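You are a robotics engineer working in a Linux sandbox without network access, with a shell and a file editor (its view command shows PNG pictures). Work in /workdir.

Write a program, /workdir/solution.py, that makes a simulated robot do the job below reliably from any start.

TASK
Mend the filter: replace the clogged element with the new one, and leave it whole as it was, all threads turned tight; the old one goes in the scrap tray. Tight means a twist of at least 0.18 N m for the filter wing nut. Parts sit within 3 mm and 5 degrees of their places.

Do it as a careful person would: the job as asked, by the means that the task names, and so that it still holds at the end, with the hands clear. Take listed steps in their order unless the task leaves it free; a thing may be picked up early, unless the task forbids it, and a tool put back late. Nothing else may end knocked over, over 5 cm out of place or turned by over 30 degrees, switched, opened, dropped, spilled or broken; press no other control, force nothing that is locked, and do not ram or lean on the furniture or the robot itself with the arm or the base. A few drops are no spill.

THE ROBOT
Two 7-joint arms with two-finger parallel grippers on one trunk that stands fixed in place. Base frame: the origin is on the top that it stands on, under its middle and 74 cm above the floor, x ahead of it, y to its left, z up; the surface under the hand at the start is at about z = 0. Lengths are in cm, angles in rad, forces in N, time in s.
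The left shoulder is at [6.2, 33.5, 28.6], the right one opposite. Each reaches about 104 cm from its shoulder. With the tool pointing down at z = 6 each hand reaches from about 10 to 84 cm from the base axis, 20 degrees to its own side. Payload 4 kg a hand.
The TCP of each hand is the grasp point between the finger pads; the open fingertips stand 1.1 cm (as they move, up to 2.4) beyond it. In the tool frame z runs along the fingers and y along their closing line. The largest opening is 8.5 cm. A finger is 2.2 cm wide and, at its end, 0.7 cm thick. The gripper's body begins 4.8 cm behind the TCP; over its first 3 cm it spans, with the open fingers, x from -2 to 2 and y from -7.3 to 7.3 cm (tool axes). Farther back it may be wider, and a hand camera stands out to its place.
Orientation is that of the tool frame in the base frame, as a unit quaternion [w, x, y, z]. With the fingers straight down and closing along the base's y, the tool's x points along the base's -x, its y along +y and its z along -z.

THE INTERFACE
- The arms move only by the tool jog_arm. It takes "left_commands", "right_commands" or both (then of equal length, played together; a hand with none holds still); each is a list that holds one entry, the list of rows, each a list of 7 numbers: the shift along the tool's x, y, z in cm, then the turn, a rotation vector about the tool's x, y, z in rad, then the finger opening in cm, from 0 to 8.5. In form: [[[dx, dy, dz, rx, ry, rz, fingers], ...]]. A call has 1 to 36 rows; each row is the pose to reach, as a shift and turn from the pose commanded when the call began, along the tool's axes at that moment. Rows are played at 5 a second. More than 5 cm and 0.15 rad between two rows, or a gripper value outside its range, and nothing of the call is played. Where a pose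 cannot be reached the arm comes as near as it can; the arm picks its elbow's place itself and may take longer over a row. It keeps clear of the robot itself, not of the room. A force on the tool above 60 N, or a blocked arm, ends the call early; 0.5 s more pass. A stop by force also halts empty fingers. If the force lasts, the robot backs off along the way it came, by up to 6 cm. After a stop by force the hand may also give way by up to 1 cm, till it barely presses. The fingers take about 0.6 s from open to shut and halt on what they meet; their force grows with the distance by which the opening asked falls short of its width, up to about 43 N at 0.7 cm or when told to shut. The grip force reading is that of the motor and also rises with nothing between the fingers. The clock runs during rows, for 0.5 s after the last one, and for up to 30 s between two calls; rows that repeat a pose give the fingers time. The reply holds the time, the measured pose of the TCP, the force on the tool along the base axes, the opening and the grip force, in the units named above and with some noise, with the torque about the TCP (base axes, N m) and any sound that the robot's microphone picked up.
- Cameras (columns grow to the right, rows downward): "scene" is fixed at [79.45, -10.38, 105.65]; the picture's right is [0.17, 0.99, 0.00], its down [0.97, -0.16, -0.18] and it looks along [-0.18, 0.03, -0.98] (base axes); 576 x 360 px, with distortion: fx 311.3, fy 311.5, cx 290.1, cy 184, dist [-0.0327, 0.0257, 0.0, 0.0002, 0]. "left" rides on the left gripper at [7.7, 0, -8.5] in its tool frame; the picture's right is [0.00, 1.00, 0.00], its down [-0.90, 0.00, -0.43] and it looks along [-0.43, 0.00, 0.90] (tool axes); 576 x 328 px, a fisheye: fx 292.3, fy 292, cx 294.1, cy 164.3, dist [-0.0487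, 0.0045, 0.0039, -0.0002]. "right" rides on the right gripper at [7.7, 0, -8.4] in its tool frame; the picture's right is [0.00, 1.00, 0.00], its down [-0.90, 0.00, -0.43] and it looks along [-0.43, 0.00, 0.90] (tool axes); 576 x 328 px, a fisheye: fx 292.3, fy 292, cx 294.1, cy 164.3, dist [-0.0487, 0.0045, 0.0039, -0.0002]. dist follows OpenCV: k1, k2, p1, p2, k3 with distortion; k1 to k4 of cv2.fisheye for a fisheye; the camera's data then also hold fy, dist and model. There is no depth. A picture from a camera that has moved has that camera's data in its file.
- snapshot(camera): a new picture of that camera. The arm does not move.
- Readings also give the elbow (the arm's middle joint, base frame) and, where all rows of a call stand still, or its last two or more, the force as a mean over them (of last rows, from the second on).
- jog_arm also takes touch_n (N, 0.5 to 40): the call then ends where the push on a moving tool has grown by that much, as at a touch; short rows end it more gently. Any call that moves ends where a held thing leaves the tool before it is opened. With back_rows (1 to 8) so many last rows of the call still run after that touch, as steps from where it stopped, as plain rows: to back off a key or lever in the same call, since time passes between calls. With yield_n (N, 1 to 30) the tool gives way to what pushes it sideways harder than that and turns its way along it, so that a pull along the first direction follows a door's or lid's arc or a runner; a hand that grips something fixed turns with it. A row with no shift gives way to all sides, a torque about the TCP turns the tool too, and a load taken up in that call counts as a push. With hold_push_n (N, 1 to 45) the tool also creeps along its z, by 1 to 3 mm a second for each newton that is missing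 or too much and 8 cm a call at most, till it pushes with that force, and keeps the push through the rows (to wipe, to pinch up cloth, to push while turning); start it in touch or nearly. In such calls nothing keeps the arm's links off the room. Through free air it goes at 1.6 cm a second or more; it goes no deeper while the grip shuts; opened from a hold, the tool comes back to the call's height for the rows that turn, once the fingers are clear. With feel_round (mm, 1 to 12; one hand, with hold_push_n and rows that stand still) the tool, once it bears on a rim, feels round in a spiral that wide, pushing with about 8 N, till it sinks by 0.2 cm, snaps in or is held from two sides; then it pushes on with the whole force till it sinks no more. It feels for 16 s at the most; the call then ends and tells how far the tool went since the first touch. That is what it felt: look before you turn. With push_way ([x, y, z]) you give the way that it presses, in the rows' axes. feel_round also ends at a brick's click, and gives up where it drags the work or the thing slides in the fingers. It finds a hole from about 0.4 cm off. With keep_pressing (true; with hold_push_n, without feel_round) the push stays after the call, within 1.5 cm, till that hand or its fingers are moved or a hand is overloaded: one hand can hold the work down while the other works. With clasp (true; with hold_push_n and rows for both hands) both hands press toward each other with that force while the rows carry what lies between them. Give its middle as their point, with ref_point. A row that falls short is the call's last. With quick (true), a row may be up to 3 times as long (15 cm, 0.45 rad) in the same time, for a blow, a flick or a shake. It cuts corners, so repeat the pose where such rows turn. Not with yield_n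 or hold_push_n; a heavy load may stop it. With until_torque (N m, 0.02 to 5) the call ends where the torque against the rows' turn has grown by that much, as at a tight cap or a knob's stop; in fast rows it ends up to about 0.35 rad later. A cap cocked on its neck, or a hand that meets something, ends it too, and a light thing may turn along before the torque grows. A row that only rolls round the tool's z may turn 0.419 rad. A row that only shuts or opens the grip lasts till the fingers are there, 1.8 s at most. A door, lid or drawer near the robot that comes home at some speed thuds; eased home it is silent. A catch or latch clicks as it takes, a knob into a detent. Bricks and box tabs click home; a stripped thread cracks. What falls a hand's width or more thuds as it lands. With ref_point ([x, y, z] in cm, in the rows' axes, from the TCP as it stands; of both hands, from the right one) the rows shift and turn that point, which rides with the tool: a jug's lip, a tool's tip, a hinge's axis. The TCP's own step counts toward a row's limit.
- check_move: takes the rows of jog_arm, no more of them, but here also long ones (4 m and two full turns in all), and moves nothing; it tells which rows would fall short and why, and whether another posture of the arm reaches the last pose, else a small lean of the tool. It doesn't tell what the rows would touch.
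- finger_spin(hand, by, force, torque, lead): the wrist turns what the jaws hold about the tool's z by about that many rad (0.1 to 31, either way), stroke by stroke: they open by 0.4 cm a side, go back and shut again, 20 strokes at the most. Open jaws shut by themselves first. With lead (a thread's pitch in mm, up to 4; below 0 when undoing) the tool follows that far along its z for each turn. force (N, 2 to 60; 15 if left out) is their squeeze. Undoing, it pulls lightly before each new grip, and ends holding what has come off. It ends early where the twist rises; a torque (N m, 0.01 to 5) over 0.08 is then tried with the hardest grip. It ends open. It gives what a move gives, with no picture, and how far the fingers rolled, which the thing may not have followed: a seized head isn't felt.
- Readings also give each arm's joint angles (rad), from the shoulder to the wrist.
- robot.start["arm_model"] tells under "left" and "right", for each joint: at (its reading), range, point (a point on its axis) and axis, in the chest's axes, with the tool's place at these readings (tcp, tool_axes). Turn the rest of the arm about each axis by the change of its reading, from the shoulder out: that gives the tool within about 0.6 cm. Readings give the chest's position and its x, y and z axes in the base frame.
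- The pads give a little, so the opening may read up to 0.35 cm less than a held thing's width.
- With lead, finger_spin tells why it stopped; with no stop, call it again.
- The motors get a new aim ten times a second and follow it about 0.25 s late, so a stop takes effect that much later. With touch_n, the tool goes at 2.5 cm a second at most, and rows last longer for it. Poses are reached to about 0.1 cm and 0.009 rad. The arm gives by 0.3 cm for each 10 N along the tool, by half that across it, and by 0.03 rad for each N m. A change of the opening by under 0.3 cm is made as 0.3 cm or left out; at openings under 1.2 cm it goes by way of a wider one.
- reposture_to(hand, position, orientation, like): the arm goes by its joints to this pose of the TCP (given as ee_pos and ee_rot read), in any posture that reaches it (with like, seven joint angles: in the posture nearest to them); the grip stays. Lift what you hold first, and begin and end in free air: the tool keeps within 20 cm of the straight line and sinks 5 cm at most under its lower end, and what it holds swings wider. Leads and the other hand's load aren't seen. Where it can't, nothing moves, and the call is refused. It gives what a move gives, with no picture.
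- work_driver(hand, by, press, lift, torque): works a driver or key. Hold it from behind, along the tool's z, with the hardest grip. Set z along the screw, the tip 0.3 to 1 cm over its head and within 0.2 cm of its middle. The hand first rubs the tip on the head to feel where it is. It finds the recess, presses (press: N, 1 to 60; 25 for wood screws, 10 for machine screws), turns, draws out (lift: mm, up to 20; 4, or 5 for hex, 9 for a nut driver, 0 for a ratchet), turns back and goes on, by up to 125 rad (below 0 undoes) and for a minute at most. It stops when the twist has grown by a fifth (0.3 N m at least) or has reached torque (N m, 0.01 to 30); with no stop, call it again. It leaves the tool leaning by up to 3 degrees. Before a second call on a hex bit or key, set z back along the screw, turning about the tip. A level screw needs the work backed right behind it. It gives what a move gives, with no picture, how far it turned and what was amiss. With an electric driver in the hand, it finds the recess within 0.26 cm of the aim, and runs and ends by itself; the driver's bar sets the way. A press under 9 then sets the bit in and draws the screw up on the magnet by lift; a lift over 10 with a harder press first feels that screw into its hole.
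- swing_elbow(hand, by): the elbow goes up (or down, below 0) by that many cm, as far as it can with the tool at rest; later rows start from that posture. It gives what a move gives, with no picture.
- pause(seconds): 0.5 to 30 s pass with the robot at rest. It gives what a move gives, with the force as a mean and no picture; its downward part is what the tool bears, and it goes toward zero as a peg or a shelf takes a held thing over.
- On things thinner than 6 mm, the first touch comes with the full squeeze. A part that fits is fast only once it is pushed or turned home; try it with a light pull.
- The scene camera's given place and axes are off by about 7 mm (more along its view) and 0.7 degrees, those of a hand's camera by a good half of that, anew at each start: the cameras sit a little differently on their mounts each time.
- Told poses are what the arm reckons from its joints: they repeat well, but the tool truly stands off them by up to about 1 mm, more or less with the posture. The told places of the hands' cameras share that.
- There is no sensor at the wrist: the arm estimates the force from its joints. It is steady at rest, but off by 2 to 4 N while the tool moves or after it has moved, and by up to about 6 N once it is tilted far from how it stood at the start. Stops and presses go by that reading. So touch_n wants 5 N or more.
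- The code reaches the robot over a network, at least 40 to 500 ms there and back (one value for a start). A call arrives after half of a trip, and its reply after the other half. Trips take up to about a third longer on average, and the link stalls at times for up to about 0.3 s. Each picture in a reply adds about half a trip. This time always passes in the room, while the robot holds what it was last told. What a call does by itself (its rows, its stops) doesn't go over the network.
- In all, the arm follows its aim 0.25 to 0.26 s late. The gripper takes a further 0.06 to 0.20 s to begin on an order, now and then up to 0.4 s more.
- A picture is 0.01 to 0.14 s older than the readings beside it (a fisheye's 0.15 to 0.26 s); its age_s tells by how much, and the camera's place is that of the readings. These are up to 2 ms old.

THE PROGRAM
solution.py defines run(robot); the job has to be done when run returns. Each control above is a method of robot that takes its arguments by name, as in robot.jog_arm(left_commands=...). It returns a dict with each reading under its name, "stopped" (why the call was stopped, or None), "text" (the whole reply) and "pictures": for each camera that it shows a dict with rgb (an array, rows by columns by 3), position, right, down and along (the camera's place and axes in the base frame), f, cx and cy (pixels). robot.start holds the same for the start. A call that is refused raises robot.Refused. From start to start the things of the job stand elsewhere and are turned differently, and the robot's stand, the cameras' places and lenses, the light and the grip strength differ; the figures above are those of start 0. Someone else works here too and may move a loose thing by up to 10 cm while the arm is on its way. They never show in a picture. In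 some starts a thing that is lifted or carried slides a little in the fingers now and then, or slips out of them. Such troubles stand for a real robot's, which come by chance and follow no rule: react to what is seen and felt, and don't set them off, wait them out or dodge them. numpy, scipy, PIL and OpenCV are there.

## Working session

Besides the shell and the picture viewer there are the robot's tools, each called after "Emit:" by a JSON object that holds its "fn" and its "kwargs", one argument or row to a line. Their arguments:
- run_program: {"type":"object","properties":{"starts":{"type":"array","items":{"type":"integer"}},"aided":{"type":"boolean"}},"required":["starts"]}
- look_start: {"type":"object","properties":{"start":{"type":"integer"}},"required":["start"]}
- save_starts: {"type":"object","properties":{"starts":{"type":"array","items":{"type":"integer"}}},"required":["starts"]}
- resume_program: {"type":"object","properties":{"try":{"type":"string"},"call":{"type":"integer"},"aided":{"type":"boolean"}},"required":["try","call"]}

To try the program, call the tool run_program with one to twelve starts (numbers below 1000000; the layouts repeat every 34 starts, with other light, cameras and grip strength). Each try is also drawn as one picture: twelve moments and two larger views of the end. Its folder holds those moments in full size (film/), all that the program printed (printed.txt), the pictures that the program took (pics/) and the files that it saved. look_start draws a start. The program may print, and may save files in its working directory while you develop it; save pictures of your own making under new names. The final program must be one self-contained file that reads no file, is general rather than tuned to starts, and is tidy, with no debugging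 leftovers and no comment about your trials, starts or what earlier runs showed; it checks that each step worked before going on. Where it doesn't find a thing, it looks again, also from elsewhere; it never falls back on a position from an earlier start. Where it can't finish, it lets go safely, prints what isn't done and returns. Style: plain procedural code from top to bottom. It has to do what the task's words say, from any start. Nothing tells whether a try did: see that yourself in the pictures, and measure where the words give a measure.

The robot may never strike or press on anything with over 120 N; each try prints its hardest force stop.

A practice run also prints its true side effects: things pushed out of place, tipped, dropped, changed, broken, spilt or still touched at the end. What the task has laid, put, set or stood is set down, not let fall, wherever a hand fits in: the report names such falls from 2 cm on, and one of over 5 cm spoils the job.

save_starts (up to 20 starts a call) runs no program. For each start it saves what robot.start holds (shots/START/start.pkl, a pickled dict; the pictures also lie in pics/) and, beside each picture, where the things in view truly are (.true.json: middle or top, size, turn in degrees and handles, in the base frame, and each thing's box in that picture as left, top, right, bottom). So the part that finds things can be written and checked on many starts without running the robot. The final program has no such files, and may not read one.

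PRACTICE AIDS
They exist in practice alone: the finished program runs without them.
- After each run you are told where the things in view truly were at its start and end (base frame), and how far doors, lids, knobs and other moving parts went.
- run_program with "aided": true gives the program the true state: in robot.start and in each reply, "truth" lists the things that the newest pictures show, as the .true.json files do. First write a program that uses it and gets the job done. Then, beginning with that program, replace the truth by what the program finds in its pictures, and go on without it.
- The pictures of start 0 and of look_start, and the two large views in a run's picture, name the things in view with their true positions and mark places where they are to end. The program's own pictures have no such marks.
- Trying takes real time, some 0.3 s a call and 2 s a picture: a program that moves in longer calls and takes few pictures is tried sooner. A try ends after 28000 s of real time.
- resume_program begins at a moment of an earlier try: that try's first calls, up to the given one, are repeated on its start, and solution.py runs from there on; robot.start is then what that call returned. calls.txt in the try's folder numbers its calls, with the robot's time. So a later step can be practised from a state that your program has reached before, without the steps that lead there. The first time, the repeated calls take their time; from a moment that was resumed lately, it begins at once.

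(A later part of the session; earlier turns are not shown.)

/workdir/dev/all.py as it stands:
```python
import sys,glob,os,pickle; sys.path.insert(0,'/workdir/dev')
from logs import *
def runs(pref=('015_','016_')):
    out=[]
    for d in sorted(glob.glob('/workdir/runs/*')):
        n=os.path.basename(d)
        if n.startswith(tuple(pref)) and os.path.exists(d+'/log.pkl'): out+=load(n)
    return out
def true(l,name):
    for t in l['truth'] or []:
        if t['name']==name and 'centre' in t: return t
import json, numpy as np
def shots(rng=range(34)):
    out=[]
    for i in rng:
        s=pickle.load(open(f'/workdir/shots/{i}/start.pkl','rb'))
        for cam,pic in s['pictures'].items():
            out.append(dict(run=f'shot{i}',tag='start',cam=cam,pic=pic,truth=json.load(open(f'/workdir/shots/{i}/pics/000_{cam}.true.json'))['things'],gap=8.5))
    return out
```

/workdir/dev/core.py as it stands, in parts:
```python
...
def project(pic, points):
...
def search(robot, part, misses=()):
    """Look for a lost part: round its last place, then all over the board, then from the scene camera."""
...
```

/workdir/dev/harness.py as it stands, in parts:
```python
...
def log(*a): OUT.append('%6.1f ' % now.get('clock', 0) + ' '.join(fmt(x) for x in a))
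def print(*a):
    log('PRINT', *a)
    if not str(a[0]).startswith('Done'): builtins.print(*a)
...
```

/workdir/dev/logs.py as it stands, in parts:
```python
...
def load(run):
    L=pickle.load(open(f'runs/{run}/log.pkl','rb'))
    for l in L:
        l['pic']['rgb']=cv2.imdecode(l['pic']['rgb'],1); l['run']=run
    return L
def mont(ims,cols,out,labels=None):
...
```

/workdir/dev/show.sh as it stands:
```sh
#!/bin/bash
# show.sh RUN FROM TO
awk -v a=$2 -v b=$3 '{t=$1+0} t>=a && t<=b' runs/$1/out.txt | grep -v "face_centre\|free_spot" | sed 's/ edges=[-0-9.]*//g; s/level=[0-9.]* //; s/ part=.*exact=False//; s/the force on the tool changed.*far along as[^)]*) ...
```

Emit:
{"fn": "run_program", "kwargs": {
  "starts": [5100,5103,5106,5109,5112,5115,5118,5121,5124,5127,5130,5133]
}}

```text
start 5100: the program ran to its end; ended at 887 s after 403 calls; force stops 0; side effects: none; picture: runs/034_start5100/film.png
truly, at the start (base frame, cm): new element middle [68.3, -20.9, 4.6], turned 29.0 degrees; filter canister middle [56.5, -7.0, 10.5], turned 90.0 degrees; filter wing nut middle [56.5, -7.0, 16.6], turned 90.0 degrees; scrap tray top [48.5, 16.5, 1.9], turned 90.0 degrees; oil filter leaflet middle [22.6, -1.7, 13.3], turned 79.0 degrees; scrap tray middle [48.5, 16.5, 2.9], turned 90.0 degrees; oil filter base middle [56.5, -7.0, 8.9], turned 90.0 degrees; oil filter parts board middle [53.5, -7.0, 1.1], turned 90.0 degrees
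truly, at the end (base frame, cm): filter canister middle [56.5, -6.9, 10.5], turned 89.0 degrees; filter wing nut middle [56.5, -7.0, 16.6], turned -125.0 degrees; clogged element middle [48.5, 16.6, 5.0], turned 107.0 degrees; scrap tray top [48.5, 16.5, 1.9], turned 90.0 degrees; scrap tray middle [48.5, 16.5, 2.9], turned 90.0 degrees
The wing nut is tight at about 0.79 N m.

start 5103: the program ran to its end; ended at 789 s after 389 calls; force stops 0; side effects: none; picture: runs/034_start5103/film.png
truly, at the start (base frame, cm): new element middle [66.7, -14.9, 4.6], turned -123.0 degrees; filter canister middle [44.9, -0.4, 10.5], turned 135.0 degrees; filter wing nut middle [44.9, -0.4, 16.6], turned 135.0 degrees; scrap tray top [22.6, 10.6, 1.9], turned 135.0 degrees; oil filter leaflet middle [24.7, -23.6, 13.3], turned 133.0 degrees; oil filter base middle [44.9, -0.4, 8.9], turned 135.0 degrees; scrap tray middle [22.6, 10.6, 2.9], turned 135.0 degrees; oil filter parts board middle [42.8, -2.5, 1.1], turned 135.0 degrees
truly, at the end (base frame, cm): filter canister middle [44.8, -0.4, 10.5], turned 130.0 degrees; filter wing nut middle [44.9, -0.4, 16.6], turned -121.0 degrees; clogged element middle [22.5, 10.6, 5.0], turned 127.0 degrees; scrap tray top [22.6, 10.6, 1.9], turned 135.0 degrees; oil filter leaflet middle [24.7, -23.6, 13.3], turned 133.0 degrees
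The wing nut is tight at about 0.60 N m.

start 5106: the program ran to its end; ended at 866 s after 433 calls; force stops 0; side effects: none; picture: runs/034_start5106/film.png
truly, at the start (base frame, cm): new element middle [57.6, -17.6, 4.6], turned -56.0 degrees; filter canister middle [56.5, 3.0, 10.5], turned 90.0 degrees; filter wing nut middle [56.5, 3.0, 16.6], turned 90.0 degrees; scrap tray top [48.5, 26.5, 1.9], turned 90.0 degrees; oil filter leaflet middle [25.6, 14.8, 13.3], turned 87.0 degrees; oil filter base middle [56.5, 3.0, 8.9], turned 90.0 degrees; oil filter parts board middle [53.5, 3.0, 1.1], turned 90.0 degrees; scrap tray middle [48.5, 26.5, 2.9], turned 90.0 degrees
truly, at the end (base frame, cm): filter canister middle [56.6, 3.0, 10.5], turned 80.0 degrees; filter wing nut middle [56.5, 3.0, 16.6], turned -91.0 degrees; clogged element middle [48.1, 26.5, 5.0], turned 107.0 degrees; scrap tray top [48.5, 26.5, 1.9], turned 90.0 degrees; scrap tray middle [48.5, 26.5, 2.9], turned 90.0 degrees; oil filter leaflet middle [25.6, 14.8, 13.3], turned 87.0 degrees
Trouble: the canister slipped out of the fingers.
Trouble: the canister slipped out of the fingers.
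Trouble: the new element slipped out of the fingers.
The wing nut is tight at about 0.54 N m.

start 5109: the program ran to its end; ended at 794 s after 358 calls; force stops 0; side effects: none; picture: runs/034_start5109/film.png
truly, at the start (base frame, cm): new element middle [55.2, -21.3, 4.6], turned 151.0 degrees; filter canister middle [56.5, -7.0, 10.5], turned 90.0 degrees; filter wing nut middle [56.5, -7.0, 16.6], turned 90.0 degrees; scrap tray top [48.5, 16.5, 1.9], turned 90.0 degrees; oil filter leaflet middle [21.8, 3.6, 13.3], turned 83.0 degrees; oil filter base middle [56.5, -7.0, 8.9], turned 90.0 degrees; scrap tray middle [48.5, 16.5, 2.9], turned 90.0 degrees; oil filter parts board middle [53.5, -7.0, 1.1], turned 90.0 degrees
truly, at the end (base frame, cm): filter canister middle [56.6, -7.0, 10.5], turned 90.0 degrees; filter wing nut middle [56.5, -7.0, 16.6], turned -98.0 degrees; clogged element middle [48.0, 16.6, 5.0], turned 107.0 degrees; scrap tray top [48.5, 16.5, 1.9], turned 90.0 degrees; scrap tray middle [48.5, 16.5, 2.9], turned 90.0 degrees
The wing nut is tight at about 0.60 N m.

start 5112: the program ran to its end; ended at 1058 s after 480 calls; force stops 0; side effects: none; picture: runs/034_start5112/film.png
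truly, at the start (base frame, cm): new element middle [74.9, -10.5, 4.6], turned -40.0 degrees; filter canister middle [52.0, -0.4, 10.5], turned 135.0 degrees; filter wing nut middle [52.0, -0.4, 16.6], turned 135.0 degrees; scrap tray top [29.7, 10.6, 1.9], turned 135.0 degrees; oil filter leaflet middle [33.7, -32.4, 13.3], turned 122.0 degrees; scrap tray middle [29.7, 10.6, 2.9], turned 135.0 degrees; oil filter base middle [52.0, -0.4, 8.9], turned 135.0 degrees; oil filter parts board middle [49.9, -2.5, 1.1], turned 135.0 degrees
truly, at the end (base frame, cm): filter canister middle [52.0, -0.3, 10.5], turned -161.0 degrees; filter wing nut middle [52.0, -0.3, 16.6], turned -102.0 degrees; clogged element middle [29.4, 10.7, 5.0], turned 127.0 degrees; scrap tray top [29.7, 10.6, 1.9], turned 135.0 degrees; oil filter leaflet middle [33.7, -32.4, 13.3], turned 122.0 degrees
Trouble: the new element slipped out of the fingers.
Trouble: the canister slipped out of the fingers.
Trouble: the new element slipped out of the fingers.
The wing nut is tight at about 0.73 N m.

start 5115: the program ran to its end; ended at 764 s after 380 calls; force stops 0; side effects: none; picture: runs/034_start5115/film.png
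truly, at the start (base frame, cm): new element middle [62.2, -19.5, 4.6], turned -139.0 degrees; filter canister middle [51.5, -2.0, 10.5], turned 90.0 degrees; filter wing nut middle [51.5, -2.0, 16.6], turned 90.0 degrees; scrap tray top [43.5, 21.5, 1.9], turned 90.0 degrees; scrap tray middle [43.5, 21.5, 2.9], turned 90.0 degrees; oil filter leaflet middle [20.6, 4.4, 13.3], turned 93.0 degrees; oil filter base middle [51.5, -2.0, 8.9], turned 90.0 degrees; oil filter parts board middle [48.5, -2.0, 1.1], turned 90.0 degrees
truly, at the end (base frame, cm): filter canister middle [51.6, -2.0, 10.5], turned 89.0 degrees; filter wing nut middle [51.5, -2.0, 16.6], turned -100.0 degrees; clogged element middle [43.6, 21.6, 5.0], turned 110.0 degrees; scrap tray top [43.5, 21.5, 1.9], turned 90.0 degrees; scrap tray middle [43.5, 21.5, 2.9], turned 90.0 degrees
The wing nut is tight at about 0.70 N m.

start 5118: the program ran to its end; ended at 1066 s after 436 calls; force stops 0; side effects: none; picture: runs/034_start5118/film.png
truly, at the start (base frame, cm): new element middle [68.4, -13.7, 4.6], turned -31.0 degrees; filter canister middle [56.5, -7.0, 10.5], turned 90.0 degrees; filter wing nut middle [56.5, -7.0, 16.6], turned 90.0 degrees; scrap tray top [48.5, 16.5, 1.9], turned 90.0 degrees; oil filter leaflet middle [21.4, -2.7, 13.3], turned 99.0 degrees; oil filter base middle [56.5, -7.0, 8.9], turned 90.0 degrees; oil filter parts board middle [53.5, -7.0, 1.1], turned 90.0 degrees; scrap tray middle [48.5, 16.5, 2.9], turned 90.0 degrees
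truly, at the end (base frame, cm): filter canister middle [56.6, -7.0, 10.5], turned 73.0 degrees; filter wing nut middle [56.5, -7.0, 16.6], turned -96.0 degrees; clogged element middle [48.1, 16.5, 5.0], turned 113.0 degrees; scrap tray top [48.5, 16.5, 1.9], turned 90.0 degrees; scrap tray middle [48.5, 16.5, 2.9], turned 90.0 degrees
Trouble: the new element slipped out of the fingers.
Trouble: the spring slipped out of the fingers.
Trouble: the old element does not go down into the tray.
The wing nut is tight at about 0.59 N m.

start 5121: the program ran to its end; ended at 805 s after 433 calls; force stops 0; side effects: none; picture: runs/034_start5121/film.png
truly, at the start (base frame, cm): new element middle [57.3, -14.6, 4.6], turned -167.0 degrees; filter canister middle [52.0, -0.4, 10.5], turned 135.0 degrees; filter wing nut middle [52.0, -0.4, 16.6], turned 135.0 degrees; scrap tray top [29.7, 10.6, 1.9], turned 135.0 degrees; oil filter leaflet middle [29.9, -28.9, 13.3], turned 123.0 degrees; scrap tray middle [29.7, 10.6, 2.9], turned 135.0 degrees; oil filter base middle [52.0, -0.4, 8.9], turned 135.0 degrees; oil filter parts board middle [49.9, -2.5, 1.1], turned 135.0 degrees
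truly, at the end (base frame, cm): filter canister middle [52.0, -0.3, 10.5], turned 134.0 degrees; filter wing nut middle [52.0, -0.3, 16.6], turned -128.0 degrees; clogged element middle [29.5, 10.8, 5.0], turned 127.0 degrees; scrap tray top [29.7, 10.6, 1.9], turned 135.0 degrees; oil filter leaflet middle [29.9, -28.9, 13.3], turned 123.0 degrees
The wing nut is tight at about 0.63 N m.

start 5124: the program ran to its end; ended at 746 s after 363 calls; force stops 0; side effects: none; picture: runs/034_start5124/film.png
truly, at the start (base frame, cm): new element middle [65.6, -12.3, 4.6], turned -106.0 degrees; filter canister middle [52.0, -0.4, 10.5], turned 135.0 degrees; filter wing nut middle [52.0, -0.4, 16.6], turned 135.0 degrees; scrap tray top [29.7, 10.6, 1.9], turned 135.0 degrees; oil filter leaflet middle [24.4, -25.1, 13.3], turned 128.0 degrees; scrap tray middle [29.7, 10.6, 2.9], turned 135.0 degrees; oil filter base middle [52.0, -0.4, 8.9], turned 135.0 degrees; oil filter parts board middle [49.9, -2.5, 1.1], turned 135.0 degrees
truly, at the end (base frame, cm): filter canister middle [52.0, -0.3, 10.5], turned 134.0 degrees; filter wing nut middle [52.0, -0.3, 16.6], turned -95.0 degrees; clogged element middle [29.5, 10.7, 5.0], turned 127.0 degrees; scrap tray top [29.7, 10.6, 1.9], turned 135.0 degrees; oil filter leaflet middle [24.4, -25.1, 13.3], turned 128.0 degrees
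The wing nut is tight at about 0.62 N m.

start 5127: the program ran to its end; ended at 871 s after 388 calls; force stops 0; side effects: none; picture: runs/034_start5127/film.png
truly, at the start (base frame, cm): new element middle [66.1, 22.8, 4.6], turned 161.0 degrees; filter canister middle [52.0, 21.5, 10.5], turned 180.0 degrees; filter wing nut middle [52.0, 21.5, 16.6], turned 180.0 degrees; scrap tray top [28.5, 13.5, 1.9], turned 180.0 degrees; oil filter leaflet middle [53.2, -15.7, 13.3], turned -161.0 degrees; scrap tray middle [28.5, 13.5, 2.9], turned 180.0 degrees; oil filter base middle [52.0, 21.5, 8.9], turned 180.0 degrees; oil filter parts board middle [52.0, 18.5, 1.1], turned 180.0 degrees
truly, at the end (base frame, cm): filter canister middle [52.1, 21.5, 10.5], turned 179.0 degrees; filter wing nut middle [52.0, 21.5, 16.6], turned -81.0 degrees; clogged element middle [28.5, 13.5, 5.0], turned 152.0 degrees; scrap tray top [28.5, 13.5, 1.9], turned 180.0 degrees; oil filter base middle [52.0, 21.5, 8.9], turned 179.0 degrees; oil filter leaflet middle [53.2, -15.7, 13.3], turned -161.0 degrees; oil filter parts board middle [52.0, 18.5, 1.1], turned 180.0 degrees
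Trouble: the new element slipped out of the fingers.
The wing nut is tight at about 0.68 N m.

start 5130: the program ran to its end; ended at 850 s after 358 calls; force stops 0; side effects: none; picture: runs/034_start5130/film.png
truly, at the start (base frame, cm): new element middle [59.5, -13.7, 4.6], turned 129.0 degrees; filter canister middle [52.0, -0.4, 10.5], turned 135.0 degrees; filter wing nut middle [52.0, -0.4, 16.6], turned 135.0 degrees; scrap tray top [29.7, 10.6, 1.9], turned 135.0 degrees; oil filter leaflet middle [20.9, -18.5, 13.3], turned 133.0 degrees; oil filter base middle [52.0, -0.4, 8.9], turned 135.0 degrees; oil filter parts board middle [49.9, -2.5, 1.1], turned 135.0 degrees; scrap tray middle [29.7, 10.6, 2.9], turned 135.0 degrees
truly, at the end (base frame, cm): filter canister middle [52.0, -0.4, 10.5], turned 134.0 degrees; filter wing nut middle [52.0, -0.3, 16.6], turned -90.0 degrees; clogged element middle [29.4, 10.6, 5.0], turned 127.0 degrees; scrap tray top [29.7, 10.6, 1.9], turned 135.0 degrees; oil filter leaflet middle [20.9, -18.5, 13.3], turned 133.0 degrees
The wing nut is tight at about 0.52 N m.

start 5133: the program ran to its end; ended at 781 s after 359 calls; force stops 0; side effects: none; picture: runs/034_start5133/film.png
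truly, at the start (base frame, cm): new element middle [53.6, -14.0, 4.6], turned 142.0 degrees; filter canister middle [44.9, -0.4, 10.5], turned 135.0 degrees; filter wing nut middle [44.9, -0.4, 16.6], turned 135.0 degrees; scrap tray top [22.6, 10.6, 1.9], turned 135.0 degrees; oil filter leaflet middle [21.5, -21.1, 13.3], turned 132.0 degrees; oil filter base middle [44.9, -0.4, 8.9], turned 135.0 degrees; oil filter parts board middle [42.8, -2.5, 1.1], turned 135.0 degrees; scrap tray middle [22.6, 10.6, 2.9], turned 135.0 degrees
truly, at the end (base frame, cm): filter canister middle [44.9, -0.4, 10.5], turned 135.0 degrees; filter wing nut middle [44.9, -0.3, 16.6], turned -99.0 degrees; clogged element middle [22.4, 10.7, 5.0], turned 122.0 degrees; scrap tray top [22.6, 10.6, 1.9], turned 135.0 degrees; oil filter leaflet middle [21.5, -21.1, 13.3], turned 132.0 degrees
The wing nut is tight at about 0.53 N m.
```

```bash
cd /workdir; grep -n "PRINT" runs/034_start5118/out.txt | cut -c1-120; T=$(grep "does not go down into" runs/034_start5118/out.txt | awk '{print int($1)}'); dev/show.sh 034_start5118 $((T-40)) $((T+90)) 250; echo; echo "guard touches (15 N):"; grep -h "!!" runs/034_start*/out.txt | grep -v reposture | sed 's/.*jog_arm//; s/row [0-9]*//; s/(\([-0-9.]* \)\{2\}[-0-9.]*) F.*//' | cut -c1-110 | sed 's/[0-9.]\+/N/g' | sort | uniq -c | sort -rn | head
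```

```text
44:  93.4 PRINT Done: find the filter
61: 137.4 PRINT Trouble: the new element slipped out of the fingers.
94: 207.1 PRINT Done: bring the new element within reach
124: 388.9 PRINT Done: undo the wing nut
143: 413.9 PRINT Done: set the wing nut aside
168: 454.8 PRINT Done: set the canister aside
199: 483.4 PRINT Trouble: the spring slipped out of the fingers.
238: 555.9 PRINT Done: set the spring aside
249: 600.8 PRINT Trouble: the old element does not go down into the tray.
295: 667.7 PRINT Done: put the old element in the tray
316: 712.9 PRINT Done: fit the new element
327: 752.3 PRINT Done: refit the spring
351: 798.6 PRINT Done: refit the canister
371: 847.5 PRINT Done: start the wing nut on its thread
403:1047.6 PRINT The wing nut is tight at about 0.59 N m.
404:1047.6 PRINT Done: tighten the wing nut
 563.5   pic 29 left scrap/find_tray/look_down (48.55 16.55 26.06) q (0.07 0.23 -0.36 1.82 0.12 0.81 -0.10)
 563.5 plan_grip (old element {xy=(56.53 -6.94) floor=5.50 heading=0 tilt=0}) -> {cost=-0.21 hand=left tcp=(56.53 -6.94 11.80) yaw=2.46 lean=0 gap=7.80 width=5.25 down=0 rest=0}
 571.0   pic 30 left scrap/take/locate/close_look (56.53 -6.90 21.20) q (0.56 0.93 -0.34 0.74 0.27 1.51 -0.11)
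 571.0 plan_grip (old element {xy=(56.53 -6.94) floor=5.50 heading=0.00 tilt=0}) -> {cost=-0.21 hand=left tcp=(56.53 -6.94 11.80) yaw=2.46 lean=0 gap=7.80 width=5.25 down=0 rest=0}
 580.6 descend (left (56.53 -6.94 11.80)) -> -0.04
 582.3 fingers (left 0) -> 5.39
 584.4 grip (old element {xy=(56.53 -6.94) floor=5.50 heading=0.00 tilt=0}) -> True
 597.2   !! jog_arm left (stopped in row 6 (left hand): touch) (48.03 16.60 9.88) F (-0.90 0.10 0.60) q (0.17 0.61 -0.29 1.78 0.24 0.78 -0.20)
 599.4   !! jog_arm left (stopped in row 2 (left hand): touch) (48.02 16.60 9.88) F (-0.70 0.00 0.20) q (0.17 0.61 -0.29 1.78 0.24 0.78 -0.20)
 600.8 descend (left (48.03 16.56 8.20) 1) -> 1.68
 600.8 PRINT Trouble: the old element does not go down into the tray.
 604.0   pic 31 scene scrap/refresh (48.01 16.61 25.40) q (0.14 0.41 -0.34 1.54 0.14 1.21 -0.12)
 604.0 spot (pic canister (63.00 15.86) 13) -> {xy=(63.03 15.75) floor=1.50 heading=0.00 tilt=0 score=0.65}
 604.0 spot (pic new element (44.53 -6.76) 13) -> {xy=(44.44 -6.65) floor=1.50 heading=0.00 tilt=0 score=0.53}
 617.4   !! jog_arm left (stopped in row 6 (left hand): touch) (44.68 2.30 9.44) F (0.30 0.10 0.70) q (0.44 0.71 -0.37 1.63 0.31 0.86 -0.25)
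 619.7   !! jog_arm left (stopped in row 2 (left hand): touch) (44.79 2.22 9.46) F (0.20 0.10 0.70) q (0.44 0.71 -0.37 1.62 0.31 0.86 -0.25)
 621.1 descend (left (44.72 2.24 7.80) 1) -> 1.66
 622.7 fingers (left 7.80) -> 7.81
 625.4 plan_grip (old element {xy=(44.72 2.24) floor=1.50 heading=-0.00 tilt=0}) -> {cost=-0.52 hand=left tcp=(44.72 2.24 7.80) yaw=2.46 lean=0 gap=7.80 width=5.25 down=0 rest=0}
 630.0   pic 32 left scrap/take/locate/close_look (44.74 2.28 12.78) q (0.43 0.66 -0.38 1.59 0.28 0.94 -0.22)
 630.0 spot (pic old element (44.72 2.24) 4.68) -> {xy=(44.78 2.23) floor=1.50 heading=0.00 tilt=0 score=0.54}
 630.0 plan_grip (old element {xy=(44.78 2.23) floor=1.50 heading=0.00 tilt=0 score=0.54}) -> {cost=-0.51 hand=left tcp=(44.78 2.23 7.80) yaw=2.46 lean=0 gap=7.80 width=5.25 down=0 rest=0}
 638.4 descend (left (44.78 2.23 7.80)) -> -0.03
 640.0 fingers (left 0) -> 5.36
 642.1 grip (old element {xy=(44.78 2.23) floor=1.50 heading=0.00 tilt=0 score=0.54}) -> True
 656.7   !! jog_arm left (stopped in row 13 (left hand): touch) (48.05 16.54 8.25) F (0.50 0.40 2.20) q (0.19 0.64 -0.26 1.80 0.23 0.73 -0.19)
 660.2 descend (left (48.03 16.56 8.20) 1) -> 0.05
 661.8 fingers (left 7.80) -> 7.87
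 667.7   pic 33 left scrap/find_tray/look_down (47.99 16.54 25.97) q (0.10 0.21 -0.33 1.84 0.12 0.80 -0.10)
 667.7 PRINT Done: put the old element in the tray
 667.7 plan_grip (new element {xy=(44.53 -6.76) floor=1.50 heading=0.27 tilt=0}) -> {cost=-0.45 hand=left tcp=(44.53 -6.76 7.80) yaw=2.33 lean=0 gap=7.80 width=5.25 down=0 rest=0}
 678.3   pic 34 left refit/take/locate/close_look (44.55 -6.76 12.71) q (0.58 0.78 -0.40 1.35 0.32 1.07 -0.22)
 678.3 spot (pic new element (44.53 -6.76) 4.68) -> {xy=(44.50 -6.76) floor=1.50 heading=0.00 tilt=0 score=0.73}
 678.3 plan_grip (new element {xy=(44.50 -6.76) floor=1.50 heading=0.00 tilt=0 score=0.73}) -> {cost=-0.45 hand=left tcp=(44.50 -6.76 7.80) yaw=2.33 lean=0 gap=7.80 width=5.25 down=0 rest=0}
 686.8 descend (left (44.50 -6.76 7.80)) -> -0.07
 689.0 fingers (left 0) -> 5.21
 689.0   pic 35 left refit/take/grip/centre_grip (44.60 -6.76 7.78) q (0.59 0.85 -0.37 1.40 0.34 0.96 -0.24)

guard touches (15 N):
    144  left (stopped in  (left hand): the force on the tool changed by as much as was asked; the commanded pose now 
     93  left (stopped in  (left hand): the torque grew by the amount asked; the commanded pose is now the measured on
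      7  right (stopped in  (right hand): the force on the tool changed by as much as was asked; the commanded pose no
      5  left (stopped in  (left hand): the held thing left the tool; the commanded pose is now the measured one) 
      2  left (heard: thud stopped in  (left hand): the held thing left the tool; the commanded pose is now the measur
      1  right (stopped in  (right hand): the held thing left the tool; the commanded pose is now the measured one) 
      1  right (heard: thud stopped in  (right hand): the held thing left the tool; the commanded pose is now the meas
```

```bash
cd /workdir; python3 - <<'E'
import ast,re,collections
src=open('dev/core.py').read(); tree=ast.parse(src)
loads=collections.Counter(n.id for n in ast.walk(tree) if isinstance(n,ast.Name) and isinstance(n.ctx,ast.Load))
for n in tree.body:
    names=[]
    if isinstance(n,(ast.FunctionDef,ast.ClassDef)): names=[n.name]
    elif isinstance(n,ast.Assign): names=[x.id for t in n.targets for x in ast.walk(t) if isinstance(x,ast.Name)]
    elif isinstance(n,(ast.Import,ast.ImportFrom)): names=[a.asname or a.name for a in n.names]
    for x in names:
        if not loads[x]: print('unused top-level',x)
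for f in ast.walk(tree):
    if isinstance(f,ast.FunctionDef):
        st={n.id for n in ast.walk(f) if isinstance(n,ast.Name) and isinstance(n.ctx,ast.Store)}|{a.arg for a in f.args.args}
        ld={n.id for n in ast.walk(f) if isinstance(n,ast.Name) and isinstance(n.ctx,ast.Load)}
        if st-ld-{'_'}: print(f.name,st-ld-{'_'})
print(re.findall(r'.*(?:truth|open\(|pickle|start \d|trial|debug|TODO|sleep).*',src))
print([l.strip() for l in src.split('\n') if 'print(' in l])
E
grep -n "#" dev/core.py | cut -c1-150
```

```text
unused top-level run
['        trial = dict(place, heading=heading)', '        axis = attitude(trial)[:, 2]', '        for colour, tint, points in sorted(pieces(part, trial), key=lambda piece: piece[2].mean(0) @ toward_eye):', '        fits.append(dict(trial, xy=grid[i + half, j + half, :2], score=score[i, j]))']
["print(f'The wing nut is tight at about {loaded - idle:.2f} N m.')", "print(f'Trouble: {trouble}.')", "print('Done:', steps.pop(0)[0])", "print('Not done:', what)"]
17:# ---------------------------------------------------------------- the things and the robot
36:LEAD = 0.125 / (2 * np.pi)      # the nut's travel for each rad
37:FLAT = 0.35                     # a flat of the nut's hub lies at this angle to its wings
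38:TIGHT = 0.6                     # twist aimed for: well over the 0.18 asked, as the reading is noisy
43:# radius, height: its size as it stands; tilts: how it can come to rest; seat: its foot on the filter.
44:# width, span, length: what the fingers meet as it stands, and across and along it as it lies.
45:# pinch: where they meet it, above its foot; depth: how far beyond the TCP that is.
46:# face: height and radii of the circles on its top; deck: height of a top that a dropped part may stay on.
47:# shape: convex pieces as (colour, tint, points); pieces of unlike tint show an edge between them.
68:WOOD = 0.85, 0.62       # the board's green and blue as shares of its red
73:CAMERA_PLACE = np.array([0, -3.3, -11])     # from the TCP, in the hand camera's own axes
77:now = {}        # the newest readings
78:shoulder = {}   # hand: its shoulder's place
79:aim = {}        # hand: the commanded (position, rotation)
80:opening = {}    # hand: the commanded finger opening
81:mount = {}      # camera: correction of its told pose (shift, rotation vector)
82:site = {}       # 'stud': xy; 'board' and 'tray': (centre, axes); 'clutter': the covered table behind the board
83:where = {}      # part: its place as dict(xy, floor, heading, tilt); 'lost' if it must be searched for
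84:blocked = []    # spots on the board where something seemed to be in the way
85:failed = []     # grips that came to nothing, as (x, y, z, yaw, lean)
86:held = {}       # the part in the fingers and how it is held; empty if there is none
179:# ---------------------------------------------------------------- pictures
415:# ---------------------------------------------------------------- planning
449:    # More spin lowers the elbow, which only the left side has room for.
539:    merit += 0.7 * (distance(spots, shoulder['right']) > 64)    # leaves room where both hands reach
543:    if hold['rest']:    # a part that stays lying is turned the way that it is best stood up from
576:# ---------------------------------------------------------------- moving
721:# ---------------------------------------------------------------- finding things
846:# ---------------------------------------------------------------- taking and setting down
956:# ---------------------------------------------------------------- the wing nut
1011:# ---------------------------------------------------------------- the steps of the job
```

```bash
cd /workdir; python3 - <<'E'
import pickle,glob,numpy as np
from scipy.spatial.transform import Rotation as Rot
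R=[];T=[];sh=[]
for f in glob.glob('shots/*/start.pkl'):
    s=pickle.load(open(f,'rb'))
    for h in ('left','right'):
        p=s['pictures'][h]; A=np.array([p['right'],p['down'],p['along']]); d=np.array(p['position'])-s[h+'_ee_pos']
        w,x,y,z=s[h+'_ee_rot']; r=Rot.from_quat([x,y,z,w]).inv()
        R.append(A@d); T.append(np.r_[r.apply(d),r.apply(p['along']),p['f']])
    sh.append(np.add(s['arm_model']['left']['point'][1],s['chest position']))
np.set_printoptions(precision=2,suppress=True)
for X in (R,T,sh):
    X=np.array(X); print(len(X),X.mean(0),X.std(0),X.min(0),X.max(0))
E
python3 - <<'E'
import glob,re,numpy as np
M=[]
for f in glob.glob('/workdir/runs/03[04]_*/out.txt')+glob.glob('/workdir/runs/029_*/out.txt'):
    l=open(f).read().split('\n')[-1]; m=re.search(r'left=\(([^)]*)\)',l); M.append([float(x) for x in m.group(1).split()])
M=np.array(M); print(len(M),M.mean(0).round(2),M.std(0).round(2),abs(M).max(0))
E
```

```text
268 [ -0.    -3.29 -10.97] [0.08 0.07 0.05] [ -0.15  -3.5  -11.08] [  0.16  -3.14 -10.69]
268 [  7.69  -0.    -8.48  -0.43   0.     0.9  292.3 ] [0.07 0.08 0.04 0.   0.   0.   0.  ] [  7.47  -0.14  -8.57  -0.43  -0.     0.9  292.3 ] [  7.85   0.14  -8.21  -0.43   0.     0.9  292.3 ]
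134 [ 6.12 33.48 28.58] [0.17 0.13 0.01] [ 5.67 32.78 28.56] [ 6.53 33.57 28.61]
36 [ 0.02  0.07  0.06 -0.    0.    0.  ] [0.24 0.21 0.3  0.   0.   0.  ] [0.57 0.52 1.   0.01 0.01 0.  ]
```

```bash
cd /workdir; python3 - <<'E'
import pickle,numpy as np
np.set_printoptions(precision=2,suppress=True)
for run in ('034_start5100','034_start5103','034_start5127'):
    L=pickle.load(open(f'runs/{run}/log.pkl','rb'))
    D=np.array([np.array([l['pic'][k] for k in ('right','down','along')])@(np.array(l['pic']['position'])-l['tcp']) for l in L if l['cam']=='left'])
    print(run,len(D),D.mean(0),D.std(0),D.min(0),D.max(0))
E
```

```text
034_start5100 24 [ -0.01  -3.2  -10.97] [0.05 0.05 0.03] [ -0.12  -3.34 -11.02] [  0.1   -3.14 -10.89]
034_start5103 24 [ -0.07  -3.27 -11.  ] [0.04 0.05 0.03] [ -0.13  -3.37 -11.06] [  0.02  -3.16 -10.93]
034_start5127 30 [  0.09  -3.28 -11.02] [0.04 0.06 0.03] [ -0.02  -3.39 -11.08] [  0.15  -3.14 -10.96]
```

```bash
cd /workdir; cp dev/core.py solution.py; python3 -m py_compile solution.py && wc -l solution.py
```

```text
1183 solution.py
```

Emit:
{"fn": "run_program", "kwargs": {
  "starts": [5101,5104,5107,5110,5113,5116,5119,5122,5125,5128,5131,5132]
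}}

```text
start 5101: the program ran to its end; ended at 726 s after 342 calls; force stops 0; side effects: none; picture: runs/035_start5101/film.png
truly, at the start (base frame, cm): new element middle [72.7, 26.4, 4.6], turned 180.0 degrees; filter canister middle [47.0, 21.5, 10.5], turned 180.0 degrees; filter wing nut middle [47.0, 21.5, 16.6], turned 180.0 degrees; scrap tray top [23.5, 13.5, 1.9], turned 180.0 degrees; oil filter leaflet middle [45.1, -14.2, 13.3], turned -176.0 degrees; scrap tray middle [23.5, 13.5, 2.9], turned 180.0 degrees; oil filter base middle [47.0, 21.5, 8.9], turned 180.0 degrees; oil filter parts board middle [47.0, 18.5, 1.1], turned 180.0 degrees
truly, at the end (base frame, cm): filter canister middle [47.0, 21.5, 10.5], turned -176.0 degrees; filter wing nut middle [47.0, 21.5, 16.6], turned -75.0 degrees; clogged element middle [23.0, 13.4, 5.0], turned 146.0 degrees; scrap tray top [23.5, 13.5, 1.9], turned 180.0 degrees; oil filter base middle [47.0, 21.5, 8.9], turned 179.0 degrees; oil filter leaflet middle [45.1, -14.2, 13.3], turned -176.0 degrees; oil filter parts board middle [47.0, 18.5, 1.1], turned 180.0 degrees
Done: find the filter
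Done: bring the new element within reach
Done: undo the wing nut
Done: set the wing nut aside
Done: set the canister aside
Done: set the spring aside
Done: put the old element in the tray
Done: fit the new element
Done: refit the spring
Done: refit the canister
Done: start the wing nut on its thread
The wing nut is tight at about 0.63 N m.
Done: tighten the wing nut

start 5104: the program ran to its end; ended at 680 s after 343 calls; force stops 0; side effects: none; picture: runs/035_start5104/film.png
truly, at the start (base frame, cm): new element middle [74.5, 23.8, 4.6], turned 145.0 degrees; filter canister middle [57.0, 26.5, 10.5], turned 180.0 degrees; filter wing nut middle [57.0, 26.5, 16.6], turned 180.0 degrees; scrap tray top [33.5, 18.5, 1.9], turned 180.0 degrees; oil filter leaflet middle [62.0, -10.1, 13.3], turned 164.0 degrees; scrap tray middle [33.5, 18.5, 2.9], turned 180.0 degrees; oil filter base middle [57.0, 26.5, 8.9], turned 180.0 degrees; oil filter parts board middle [57.0, 23.5, 1.1], turned 180.0 degrees
truly, at the end (base frame, cm): filter canister middle [57.0, 26.5, 10.5], turned 179.0 degrees; filter wing nut middle [57.0, 26.5, 16.6], turned -70.0 degrees; clogged element middle [33.5, 18.5, 5.0], turned 157.0 degrees; scrap tray top [33.5, 18.5, 1.9], turned 180.0 degrees; oil filter base middle [57.0, 26.5, 8.9], turned 179.0 degrees; oil filter parts board middle [57.0, 23.5, 1.1], turned 180.0 degrees; scrap tray middle [33.5, 18.5, 2.9], turned 180.0 degrees
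Done: find the filter
Done: bring the new element within reach
Done: undo the wing nut
Done: set the wing nut aside
Done: set the canister aside
Done: set the spring aside
Done: put the old element in the tray
Done: fit the new element
Done: refit the spring
Done: refit the canister
Done: start the wing nut on its thread
The wing nut is tight at about 0.65 N m.
Done: tighten the wing nut

start 5107: the program ran to its end; ended at 857 s after 408 calls; force stops 0; side effects: none; picture: runs/035_start5107/film.png
truly, at the start (base frame, cm): new element middle [60.8, -12.0, 4.6], turned -44.0 degrees; filter canister middle [48.4, 3.2, 10.5], turned 135.0 degrees; filter wing nut middle [48.4, 3.2, 16.6], turned 135.0 degrees; scrap tray top [26.2, 14.1, 1.9], turned 135.0 degrees; oil filter leaflet middle [27.2, -26.2, 13.3], turned 132.0 degrees; scrap tray middle [26.2, 14.1, 2.9], turned 135.0 degrees; oil filter base middle [48.4, 3.2, 8.9], turned 135.0 degrees; oil filter parts board middle [46.3, 1.1, 1.1], turned 135.0 degrees
truly, at the end (base frame, cm): filter canister middle [48.5, 3.2, 10.5], turned 134.0 degrees; filter wing nut middle [48.4, 3.2, 16.6], turned -122.0 degrees; clogged element middle [26.0, 14.3, 5.0], turned 126.0 degrees; scrap tray top [26.2, 14.1, 1.9], turned 135.0 degrees; oil filter leaflet middle [27.2, -26.2, 13.3], turned 132.0 degrees
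Done: find the filter
Done: bring the new element within reach
Done: undo the wing nut
Done: set the wing nut aside
Done: set the canister aside
Done: set the spring aside
Done: put the old element in the tray
Done: fit the new element
Done: refit the spring
Done: refit the canister
Done: start the wing nut on its thread
The wing nut is tight at about 0.75 N m.
Done: tighten the wing nut

start 5110: the program ran to its end; ended at 749 s after 373 calls; force stops 0; side effects: none; picture: runs/035_start5110/film.png
truly, at the start (base frame, cm): new element middle [62.4, -16.1, 4.6], turned 110.0 degrees; filter canister middle [52.0, -0.4, 10.5], turned 135.0 degrees; filter wing nut middle [52.0, -0.4, 16.6], turned 135.0 degrees; scrap tray top [29.7, 10.6, 1.9], turned 135.0 degrees; oil filter leaflet middle [32.7, -31.2, 13.3], turned 143.0 degrees; scrap tray middle [29.7, 10.6, 2.9], turned 135.0 degrees; oil filter base middle [52.0, -0.4, 8.9], turned 135.0 degrees
truly, at the end (base frame, cm): filter canister middle [52.0, -0.3, 10.5], turned 135.0 degrees; filter wing nut middle [52.0, -0.3, 16.6], turned -100.0 degrees; clogged element middle [29.6, 10.6, 5.0], turned 128.0 degrees; scrap tray top [29.7, 10.6, 1.9], turned 135.0 degrees; oil filter leaflet middle [32.7, -31.2, 13.3], turned 143.0 degrees
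Done: find the filter
Done: bring the new element within reach
Done: undo the wing nut
Done: set the wing nut aside
Done: set the canister aside
Done: set the spring aside
Done: put the old element in the tray
Done: fit the new element
Done: refit the spring
Done: refit the canister
Done: start the wing nut on its thread
The wing nut is tight at about 0.62 N m.
Done: tighten the wing nut

start 5113: the program ran to its end; ended at 733 s after 366 calls; force stops 0; side effects: none; picture: runs/035_start5113/film.png
truly, at the start (base frame, cm): new element middle [64.5, -9.3, 4.6], turned -32.0 degrees; filter canister middle [52.0, -0.4, 10.5], turned 135.0 degrees; filter wing nut middle [52.0, -0.4, 16.6], turned 135.0 degrees; scrap tray top [29.7, 10.6, 1.9], turned 135.0 degrees; oil filter leaflet middle [35.8, -32.6, 13.3], turned 138.0 degrees; scrap tray middle [29.7, 10.6, 2.9], turned 135.0 degrees; oil filter base middle [52.0, -0.4, 8.9], turned 135.0 degrees; oil filter parts board middle [49.9, -2.5, 1.1], turned 135.0 degrees
truly, at the end (base frame, cm): filter canister middle [52.0, -0.3, 10.5], turned 135.0 degrees; filter wing nut middle [52.0, -0.3, 16.6], turned -100.0 degrees; clogged element middle [29.6, 10.7, 5.0], turned 127.0 degrees; scrap tray top [29.7, 10.6, 1.9], turned 135.0 degrees; oil filter leaflet middle [35.8, -32.6, 13.3], turned 138.0 degrees
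Done: find the filter
Done: bring the new element within reach
Done: undo the wing nut
Done: set the wing nut aside
Done: set the canister aside
Done: set the spring aside
Done: put the old element in the tray
Done: fit the new element
Done: refit the spring
Done: refit the canister
Done: start the wing nut on its thread
The wing nut is tight at about 0.59 N m.
Done: tighten the wing nut

start 5116: the program ran to its end; ended at 877 s after 404 calls; force stops 0; side effects: none; picture: runs/035_start5116/film.png
truly, at the start (base frame, cm): new element middle [67.1, -9.1, 4.6], turned -172.0 degrees; filter canister middle [56.5, 3.0, 10.5], turned 90.0 degrees; filter wing nut middle [56.5, 3.0, 16.6], turned 90.0 degrees; scrap tray top [48.5, 26.5, 1.9], turned 90.0 degrees; oil filter leaflet middle [19.9, -3.4, 13.3], turned 100.0 degrees; scrap tray middle [48.5, 26.5, 2.9], turned 90.0 degrees; oil filter base middle [56.5, 3.0, 8.9], turned 90.0 degrees; oil filter parts board middle [53.5, 3.0, 1.1], turned 90.0 degrees
truly, at the end (base frame, cm): filter canister middle [56.4, 3.1, 10.5], turned 81.0 degrees; filter wing nut middle [56.5, 3.0, 16.6], turned -92.0 degrees; clogged element middle [48.0, 26.5, 5.0], turned 112.0 degrees; scrap tray top [48.5, 26.5, 1.9], turned 90.0 degrees; scrap tray middle [48.5, 26.5, 2.9], turned 90.0 degrees
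Done: find the filter
Done: bring the new element within reach
Done: undo the wing nut
Done: set the wing nut aside
Done: set the canister aside
Trouble: the spring slipped out of the fingers.
Trouble: the spring slipped out of the fingers.
Done: set the spring aside
Done: put the old element in the tray
Done: fit the new element
Done: refit the spring
Done: refit the canister
Done: start the wing nut on its thread
The wing nut is tight at about 0.56 N m.
Done: tighten the wing nut

start 5119: the program ran to its end; ended at 868 s after 411 calls; force stops 0; side effects: none; picture: runs/035_start5119/film.png
truly, at the start (base frame, cm): new element middle [67.3, 0.1, 4.6], turned 108.0 degrees; filter canister middle [56.5, 13.0, 10.5], turned 90.0 degrees; filter wing nut middle [56.5, 13.0, 16.6], turned 90.0 degrees; scrap tray top [48.5, 36.5, 1.9], turned 90.0 degrees; oil filter leaflet middle [20.1, 4.3, 13.3], turned 77.0 degrees; scrap tray middle [48.5, 36.5, 2.9], turned 90.0 degrees; oil filter base middle [56.5, 13.0, 8.9], turned 90.0 degrees; oil filter parts board middle [53.5, 13.0, 1.1], turned 90.0 degrees
truly, at the end (base frame, cm): filter canister middle [56.6, 13.0, 10.5], turned 89.0 degrees; filter wing nut middle [56.5, 13.0, 16.6], turned 97.0 degrees; clogged element middle [48.1, 36.5, 5.0], turned 114.0 degrees; scrap tray top [48.5, 36.5, 1.9], turned 90.0 degrees; scrap tray middle [48.5, 36.5, 2.9], turned 90.0 degrees; mailer leaflet middle [23.3, -76.0, 17.3], turned 90.0 degrees
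Done: find the filter
Done: bring the new element within reach
Done: undo the wing nut
Done: set the wing nut aside
Done: set the canister aside
Trouble: the spring slipped out of the fingers.
Done: set the spring aside
Trouble: the old element slipped out of the fingers.
Done: put the old element in the tray
Done: fit the new element
Done: refit the spring
Done: refit the canister
Trouble: the wing nut slipped out of the fingers.
Done: start the wing nut on its thread
The wing nut is tight at about 0.64 N m.
Done: tighten the wing nut

start 5122: the program ran to its end; ended at 1147 s after 503 calls; force stops 0; side effects: none; picture: runs/035_start5122/film.png
truly, at the start (base frame, cm): new element middle [58.1, -32.8, 4.6], turned 126.0 degrees; filter canister middle [56.5, -7.0, 10.5], turned 90.0 degrees; filter wing nut middle [56.5, -7.0, 16.6], turned 90.0 degrees; scrap tray top [48.5, 16.5, 1.9], turned 90.0 degrees; oil filter leaflet middle [19.8, -0.6, 13.3], turned 94.0 degrees; scrap tray middle [48.5, 16.5, 2.9], turned 90.0 degrees
truly, at the end (base frame, cm): filter canister middle [56.4, -7.0, 10.5], turned 72.0 degrees; filter wing nut middle [56.5, -7.0, 16.6], turned -123.0 degrees; clogged element middle [48.5, 16.5, 5.0], turned 107.0 degrees; scrap tray top [48.5, 16.5, 1.9], turned 90.0 degrees; scrap tray middle [48.5, 16.5, 2.9], turned 90.0 degrees
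Done: find the filter
Trouble: the new element slipped out of the fingers.
Done: bring the new element within reach
Done: undo the wing nut
Done: set the wing nut aside
Trouble: the canister slipped out of the fingers.
Trouble: the canister slipped out of the fingers.
Done: set the canister aside
Done: set the spring aside
Done: put the old element in the tray
Done: fit the new element
Done: refit the spring
Trouble: the canister slipped out of the fingers.
Done: refit the canister
Done: start the wing nut on its thread
The wing nut is tight at about 0.67 N m.
Done: tighten the wing nut

start 5125: the program ran to its end; ended at 938 s after 401 calls; force stops 0; side effects: none; picture: runs/035_start5125/film.png
truly, at the start (base frame, cm): new element middle [56.2, -20.7, 4.6], turned 67.0 degrees; filter canister middle [56.5, 3.0, 10.5], turned 90.0 degrees; filter wing nut middle [56.5, 3.0, 16.6], turned 90.0 degrees; scrap tray top [48.5, 26.5, 1.9], turned 90.0 degrees; scrap tray middle [48.5, 26.5, 2.9], turned 90.0 degrees; oil filter base middle [56.5, 3.0, 8.9], turned 90.0 degrees; oil filter leaflet middle [21.4, -1.5, 13.3], turned 90.0 degrees; oil filter parts board middle [53.5, 3.0, 1.1], turned 90.0 degrees
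truly, at the end (base frame, cm): filter canister middle [56.5, 3.0, 10.5], turned 80.0 degrees; filter wing nut middle [56.5, 3.0, 16.6], turned -94.0 degrees; clogged element middle [48.0, 26.5, 5.0], turned 112.0 degrees; scrap tray top [48.5, 26.5, 1.9], turned 90.0 degrees; scrap tray middle [48.5, 26.5, 2.9], turned 90.0 degrees
Done: find the filter
Done: bring the new element within reach
Done: undo the wing nut
Done: set the wing nut aside
Done: set the canister aside
Done: set the spring aside
Done: put the old element in the tray
Done: fit the new element
Done: refit the spring
Trouble: the canister slipped out of the fingers.
Done: refit the canister
Done: start the wing nut on its thread
The wing nut is tight at about 0.62 N m.
Done: tighten the wing nut

start 5128: the program ran to its end; ended at 800 s after 367 calls; force stops 0; side effects: none; picture: runs/035_start5128/film.png
truly, at the start (base frame, cm): new element middle [67.6, -11.6, 4.6], turned 120.0 degrees; filter canister middle [56.5, -7.0, 10.5], turned 90.0 degrees; filter wing nut middle [56.5, -7.0, 16.6], turned 90.0 degrees; scrap tray top [48.5, 16.5, 1.9], turned 90.0 degrees; scrap tray middle [48.5, 16.5, 2.9], turned 90.0 degrees; oil filter leaflet middle [19.5, -5.1, 13.3], turned 83.0 degrees; oil filter base middle [56.5, -7.0, 8.9], turned 90.0 degrees; oil filter parts board middle [53.5, -7.0, 1.1], turned 90.0 degrees
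truly, at the end (base frame, cm): filter canister middle [56.6, -6.9, 10.5], turned 89.0 degrees; filter wing nut middle [56.5, -7.0, 16.6], turned -101.0 degrees; clogged element middle [48.5, 16.6, 5.0], turned 107.0 degrees; scrap tray top [48.5, 16.5, 1.9], turned 90.0 degrees; scrap tray middle [48.5, 16.5, 2.9], turned 90.0 degrees
Done: find the filter
Done: bring the new element within reach
Done: undo the wing nut
Done: set the wing nut aside
Done: set the canister aside
Done: set the spring aside
Done: put the old element in the tray
Done: fit the new element
Done: refit the spring
Done: refit the canister
Done: start the wing nut on its thread
The wing nut is tight at about 0.55 N m.
Done: tighten the wing nut

start 5131: the program ran to its end; ended at 883 s after 407 calls; force stops 0; side effects: none; picture: runs/035_start5131/film.png
truly, at the start (base frame, cm): new element middle [67.0, -25.1, 4.6], turned 65.0 degrees; filter canister middle [56.5, -7.0, 10.5], turned 90.0 degrees; filter wing nut middle [56.5, -7.0, 16.6], turned 90.0 degrees; scrap tray top [48.5, 16.5, 1.9], turned 90.0 degrees; oil filter leaflet middle [21.7, 4.8, 13.3], turned 80.0 degrees; scrap tray middle [48.5, 16.5, 2.9], turned 90.0 degrees; oil filter base middle [56.5, -7.0, 8.9], turned 90.0 degrees
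truly, at the end (base frame, cm): filter canister middle [56.6, -7.0, 10.5], turned 86.0 degrees; filter wing nut middle [56.5, -7.0, 16.6], turned -103.0 degrees; clogged element middle [48.6, 16.5, 5.0], turned 110.0 degrees; scrap tray top [48.5, 16.5, 1.9], turned 90.0 degrees; scrap tray middle [48.5, 16.5, 2.9], turned 90.0 degrees
Done: find the filter
Done: bring the new element within reach
Done: undo the wing nut
Done: set the wing nut aside
Done: set the canister aside
Done: set the spring aside
Trouble: the old element slipped out of the fingers.
Done: put the old element in the tray
Done: fit the new element
Done: refit the spring
Trouble: the canister slipped out of the fingers.
Done: refit the canister
Done: start the wing nut on its thread
The wing nut is tight at about 0.70 N m.
Done: tighten the wing nut

start 5132: the program ran to its end; ended at 698 s after 353 calls; force stops 0; side effects: none; picture: runs/035_start5132/film.png
truly, at the start (base frame, cm): new element middle [67.0, 33.1, 4.6], turned 71.0 degrees; filter canister middle [52.0, 21.5, 10.5], turned 180.0 degrees; filter wing nut middle [52.0, 21.5, 16.6], turned 180.0 degrees; scrap tray top [28.5, 13.5, 1.9], turned 180.0 degrees; oil filter leaflet middle [53.9, -15.8, 13.3], turned 167.0 degrees; scrap tray middle [28.5, 13.5, 2.9], turned 180.0 degrees; oil filter base middle [52.0, 21.5, 8.9], turned 180.0 degrees; oil filter parts board middle [52.0, 18.5, 1.1], turned 180.0 degrees
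truly, at the end (base frame, cm): filter canister middle [52.0, 21.6, 10.5], turned -172.0 degrees; filter wing nut middle [52.0, 21.5, 16.6], turned -78.0 degrees; clogged element middle [28.0, 13.4, 5.0], turned 152.0 degrees; scrap tray top [28.5, 13.5, 1.9], turned 180.0 degrees; oil filter base middle [52.0, 21.5, 8.9], turned 179.0 degrees; oil filter leaflet middle [53.9, -15.8, 13.3], turned 167.0 degrees; oil filter parts board middle [52.0, 18.5, 1.1], turned 180.0 degrees
Done: find the filter
Done: bring the new element within reach
Done: undo the wing nut
Done: set the wing nut aside
Done: set the canister aside
Done: set the spring aside
Done: put the old element in the tray
Done: fit the new element
Done: refit the spring
Trouble: the canister slipped out of the fingers.
Done: refit the canister
Done: start the wing nut on its thread
The wing nut is tight at about 0.50 N m.
Done: tighten the wing nut
```

```bash
cd /workdir; cat > dev/t_inside.py <<'E'
import sys; sys.path.insert(0,'dev')
from off import *
S={5101:(47,21.5),5104:(57,26.5),5107:(48.4,3.2),5110:(52,-.4),5113:(52,-.4),5116:(56.5,3),5119:(56.5,13),5122:(56.5,-7),5125:(56.5,3),5128:(56.5,-7),5131:(56.5,-7),5132:(52,21.5)}
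ims=[];lab=[]
for st,xy in S.items():
    row=[]
    for f in sorted(glob.glob(f'runs/035_start{st}/pics/*_left.png'))[-14:]:
        p=json.load(open(f[:-3]+'json')); p=p.get('camera',p) if isinstance(p.get('camera'),dict) else p
        p=dict(p,fix=np.zeros(6),position=np.array(p['position'])); p.setdefault('f',p.get('fx'))
        im=cv2.imread(f)[...,::-1]; P=np.array([*xy,11.]); u,v=project(p,P).astype(int)
        if 0<u<576 and -20<v<328 and (P-p['position'])@p['along']>0:
            r=int(np.clip(2000/np.linalg.norm(P-p['position']),40,110)); c=cv2.copyMakeBorder(np.ascontiguousarray(im),200,200,200,200,0)[v+200-r:v+200+r,u+200-r:u+200+r]
            row.append((cv2.resize(c,(130,130)),f'{st} {os.path.basename(f)[:3]}'))
    row=([(np.zeros((130,130,3)),'')]*10+row)[-10:]
    ims+=[r[0] for r in row]; lab+=[r[1] for r in row]
mont(ims,10,'dev/a.png',lab)
E
python3 dev/t_inside.py
```

```text
(no output)
```

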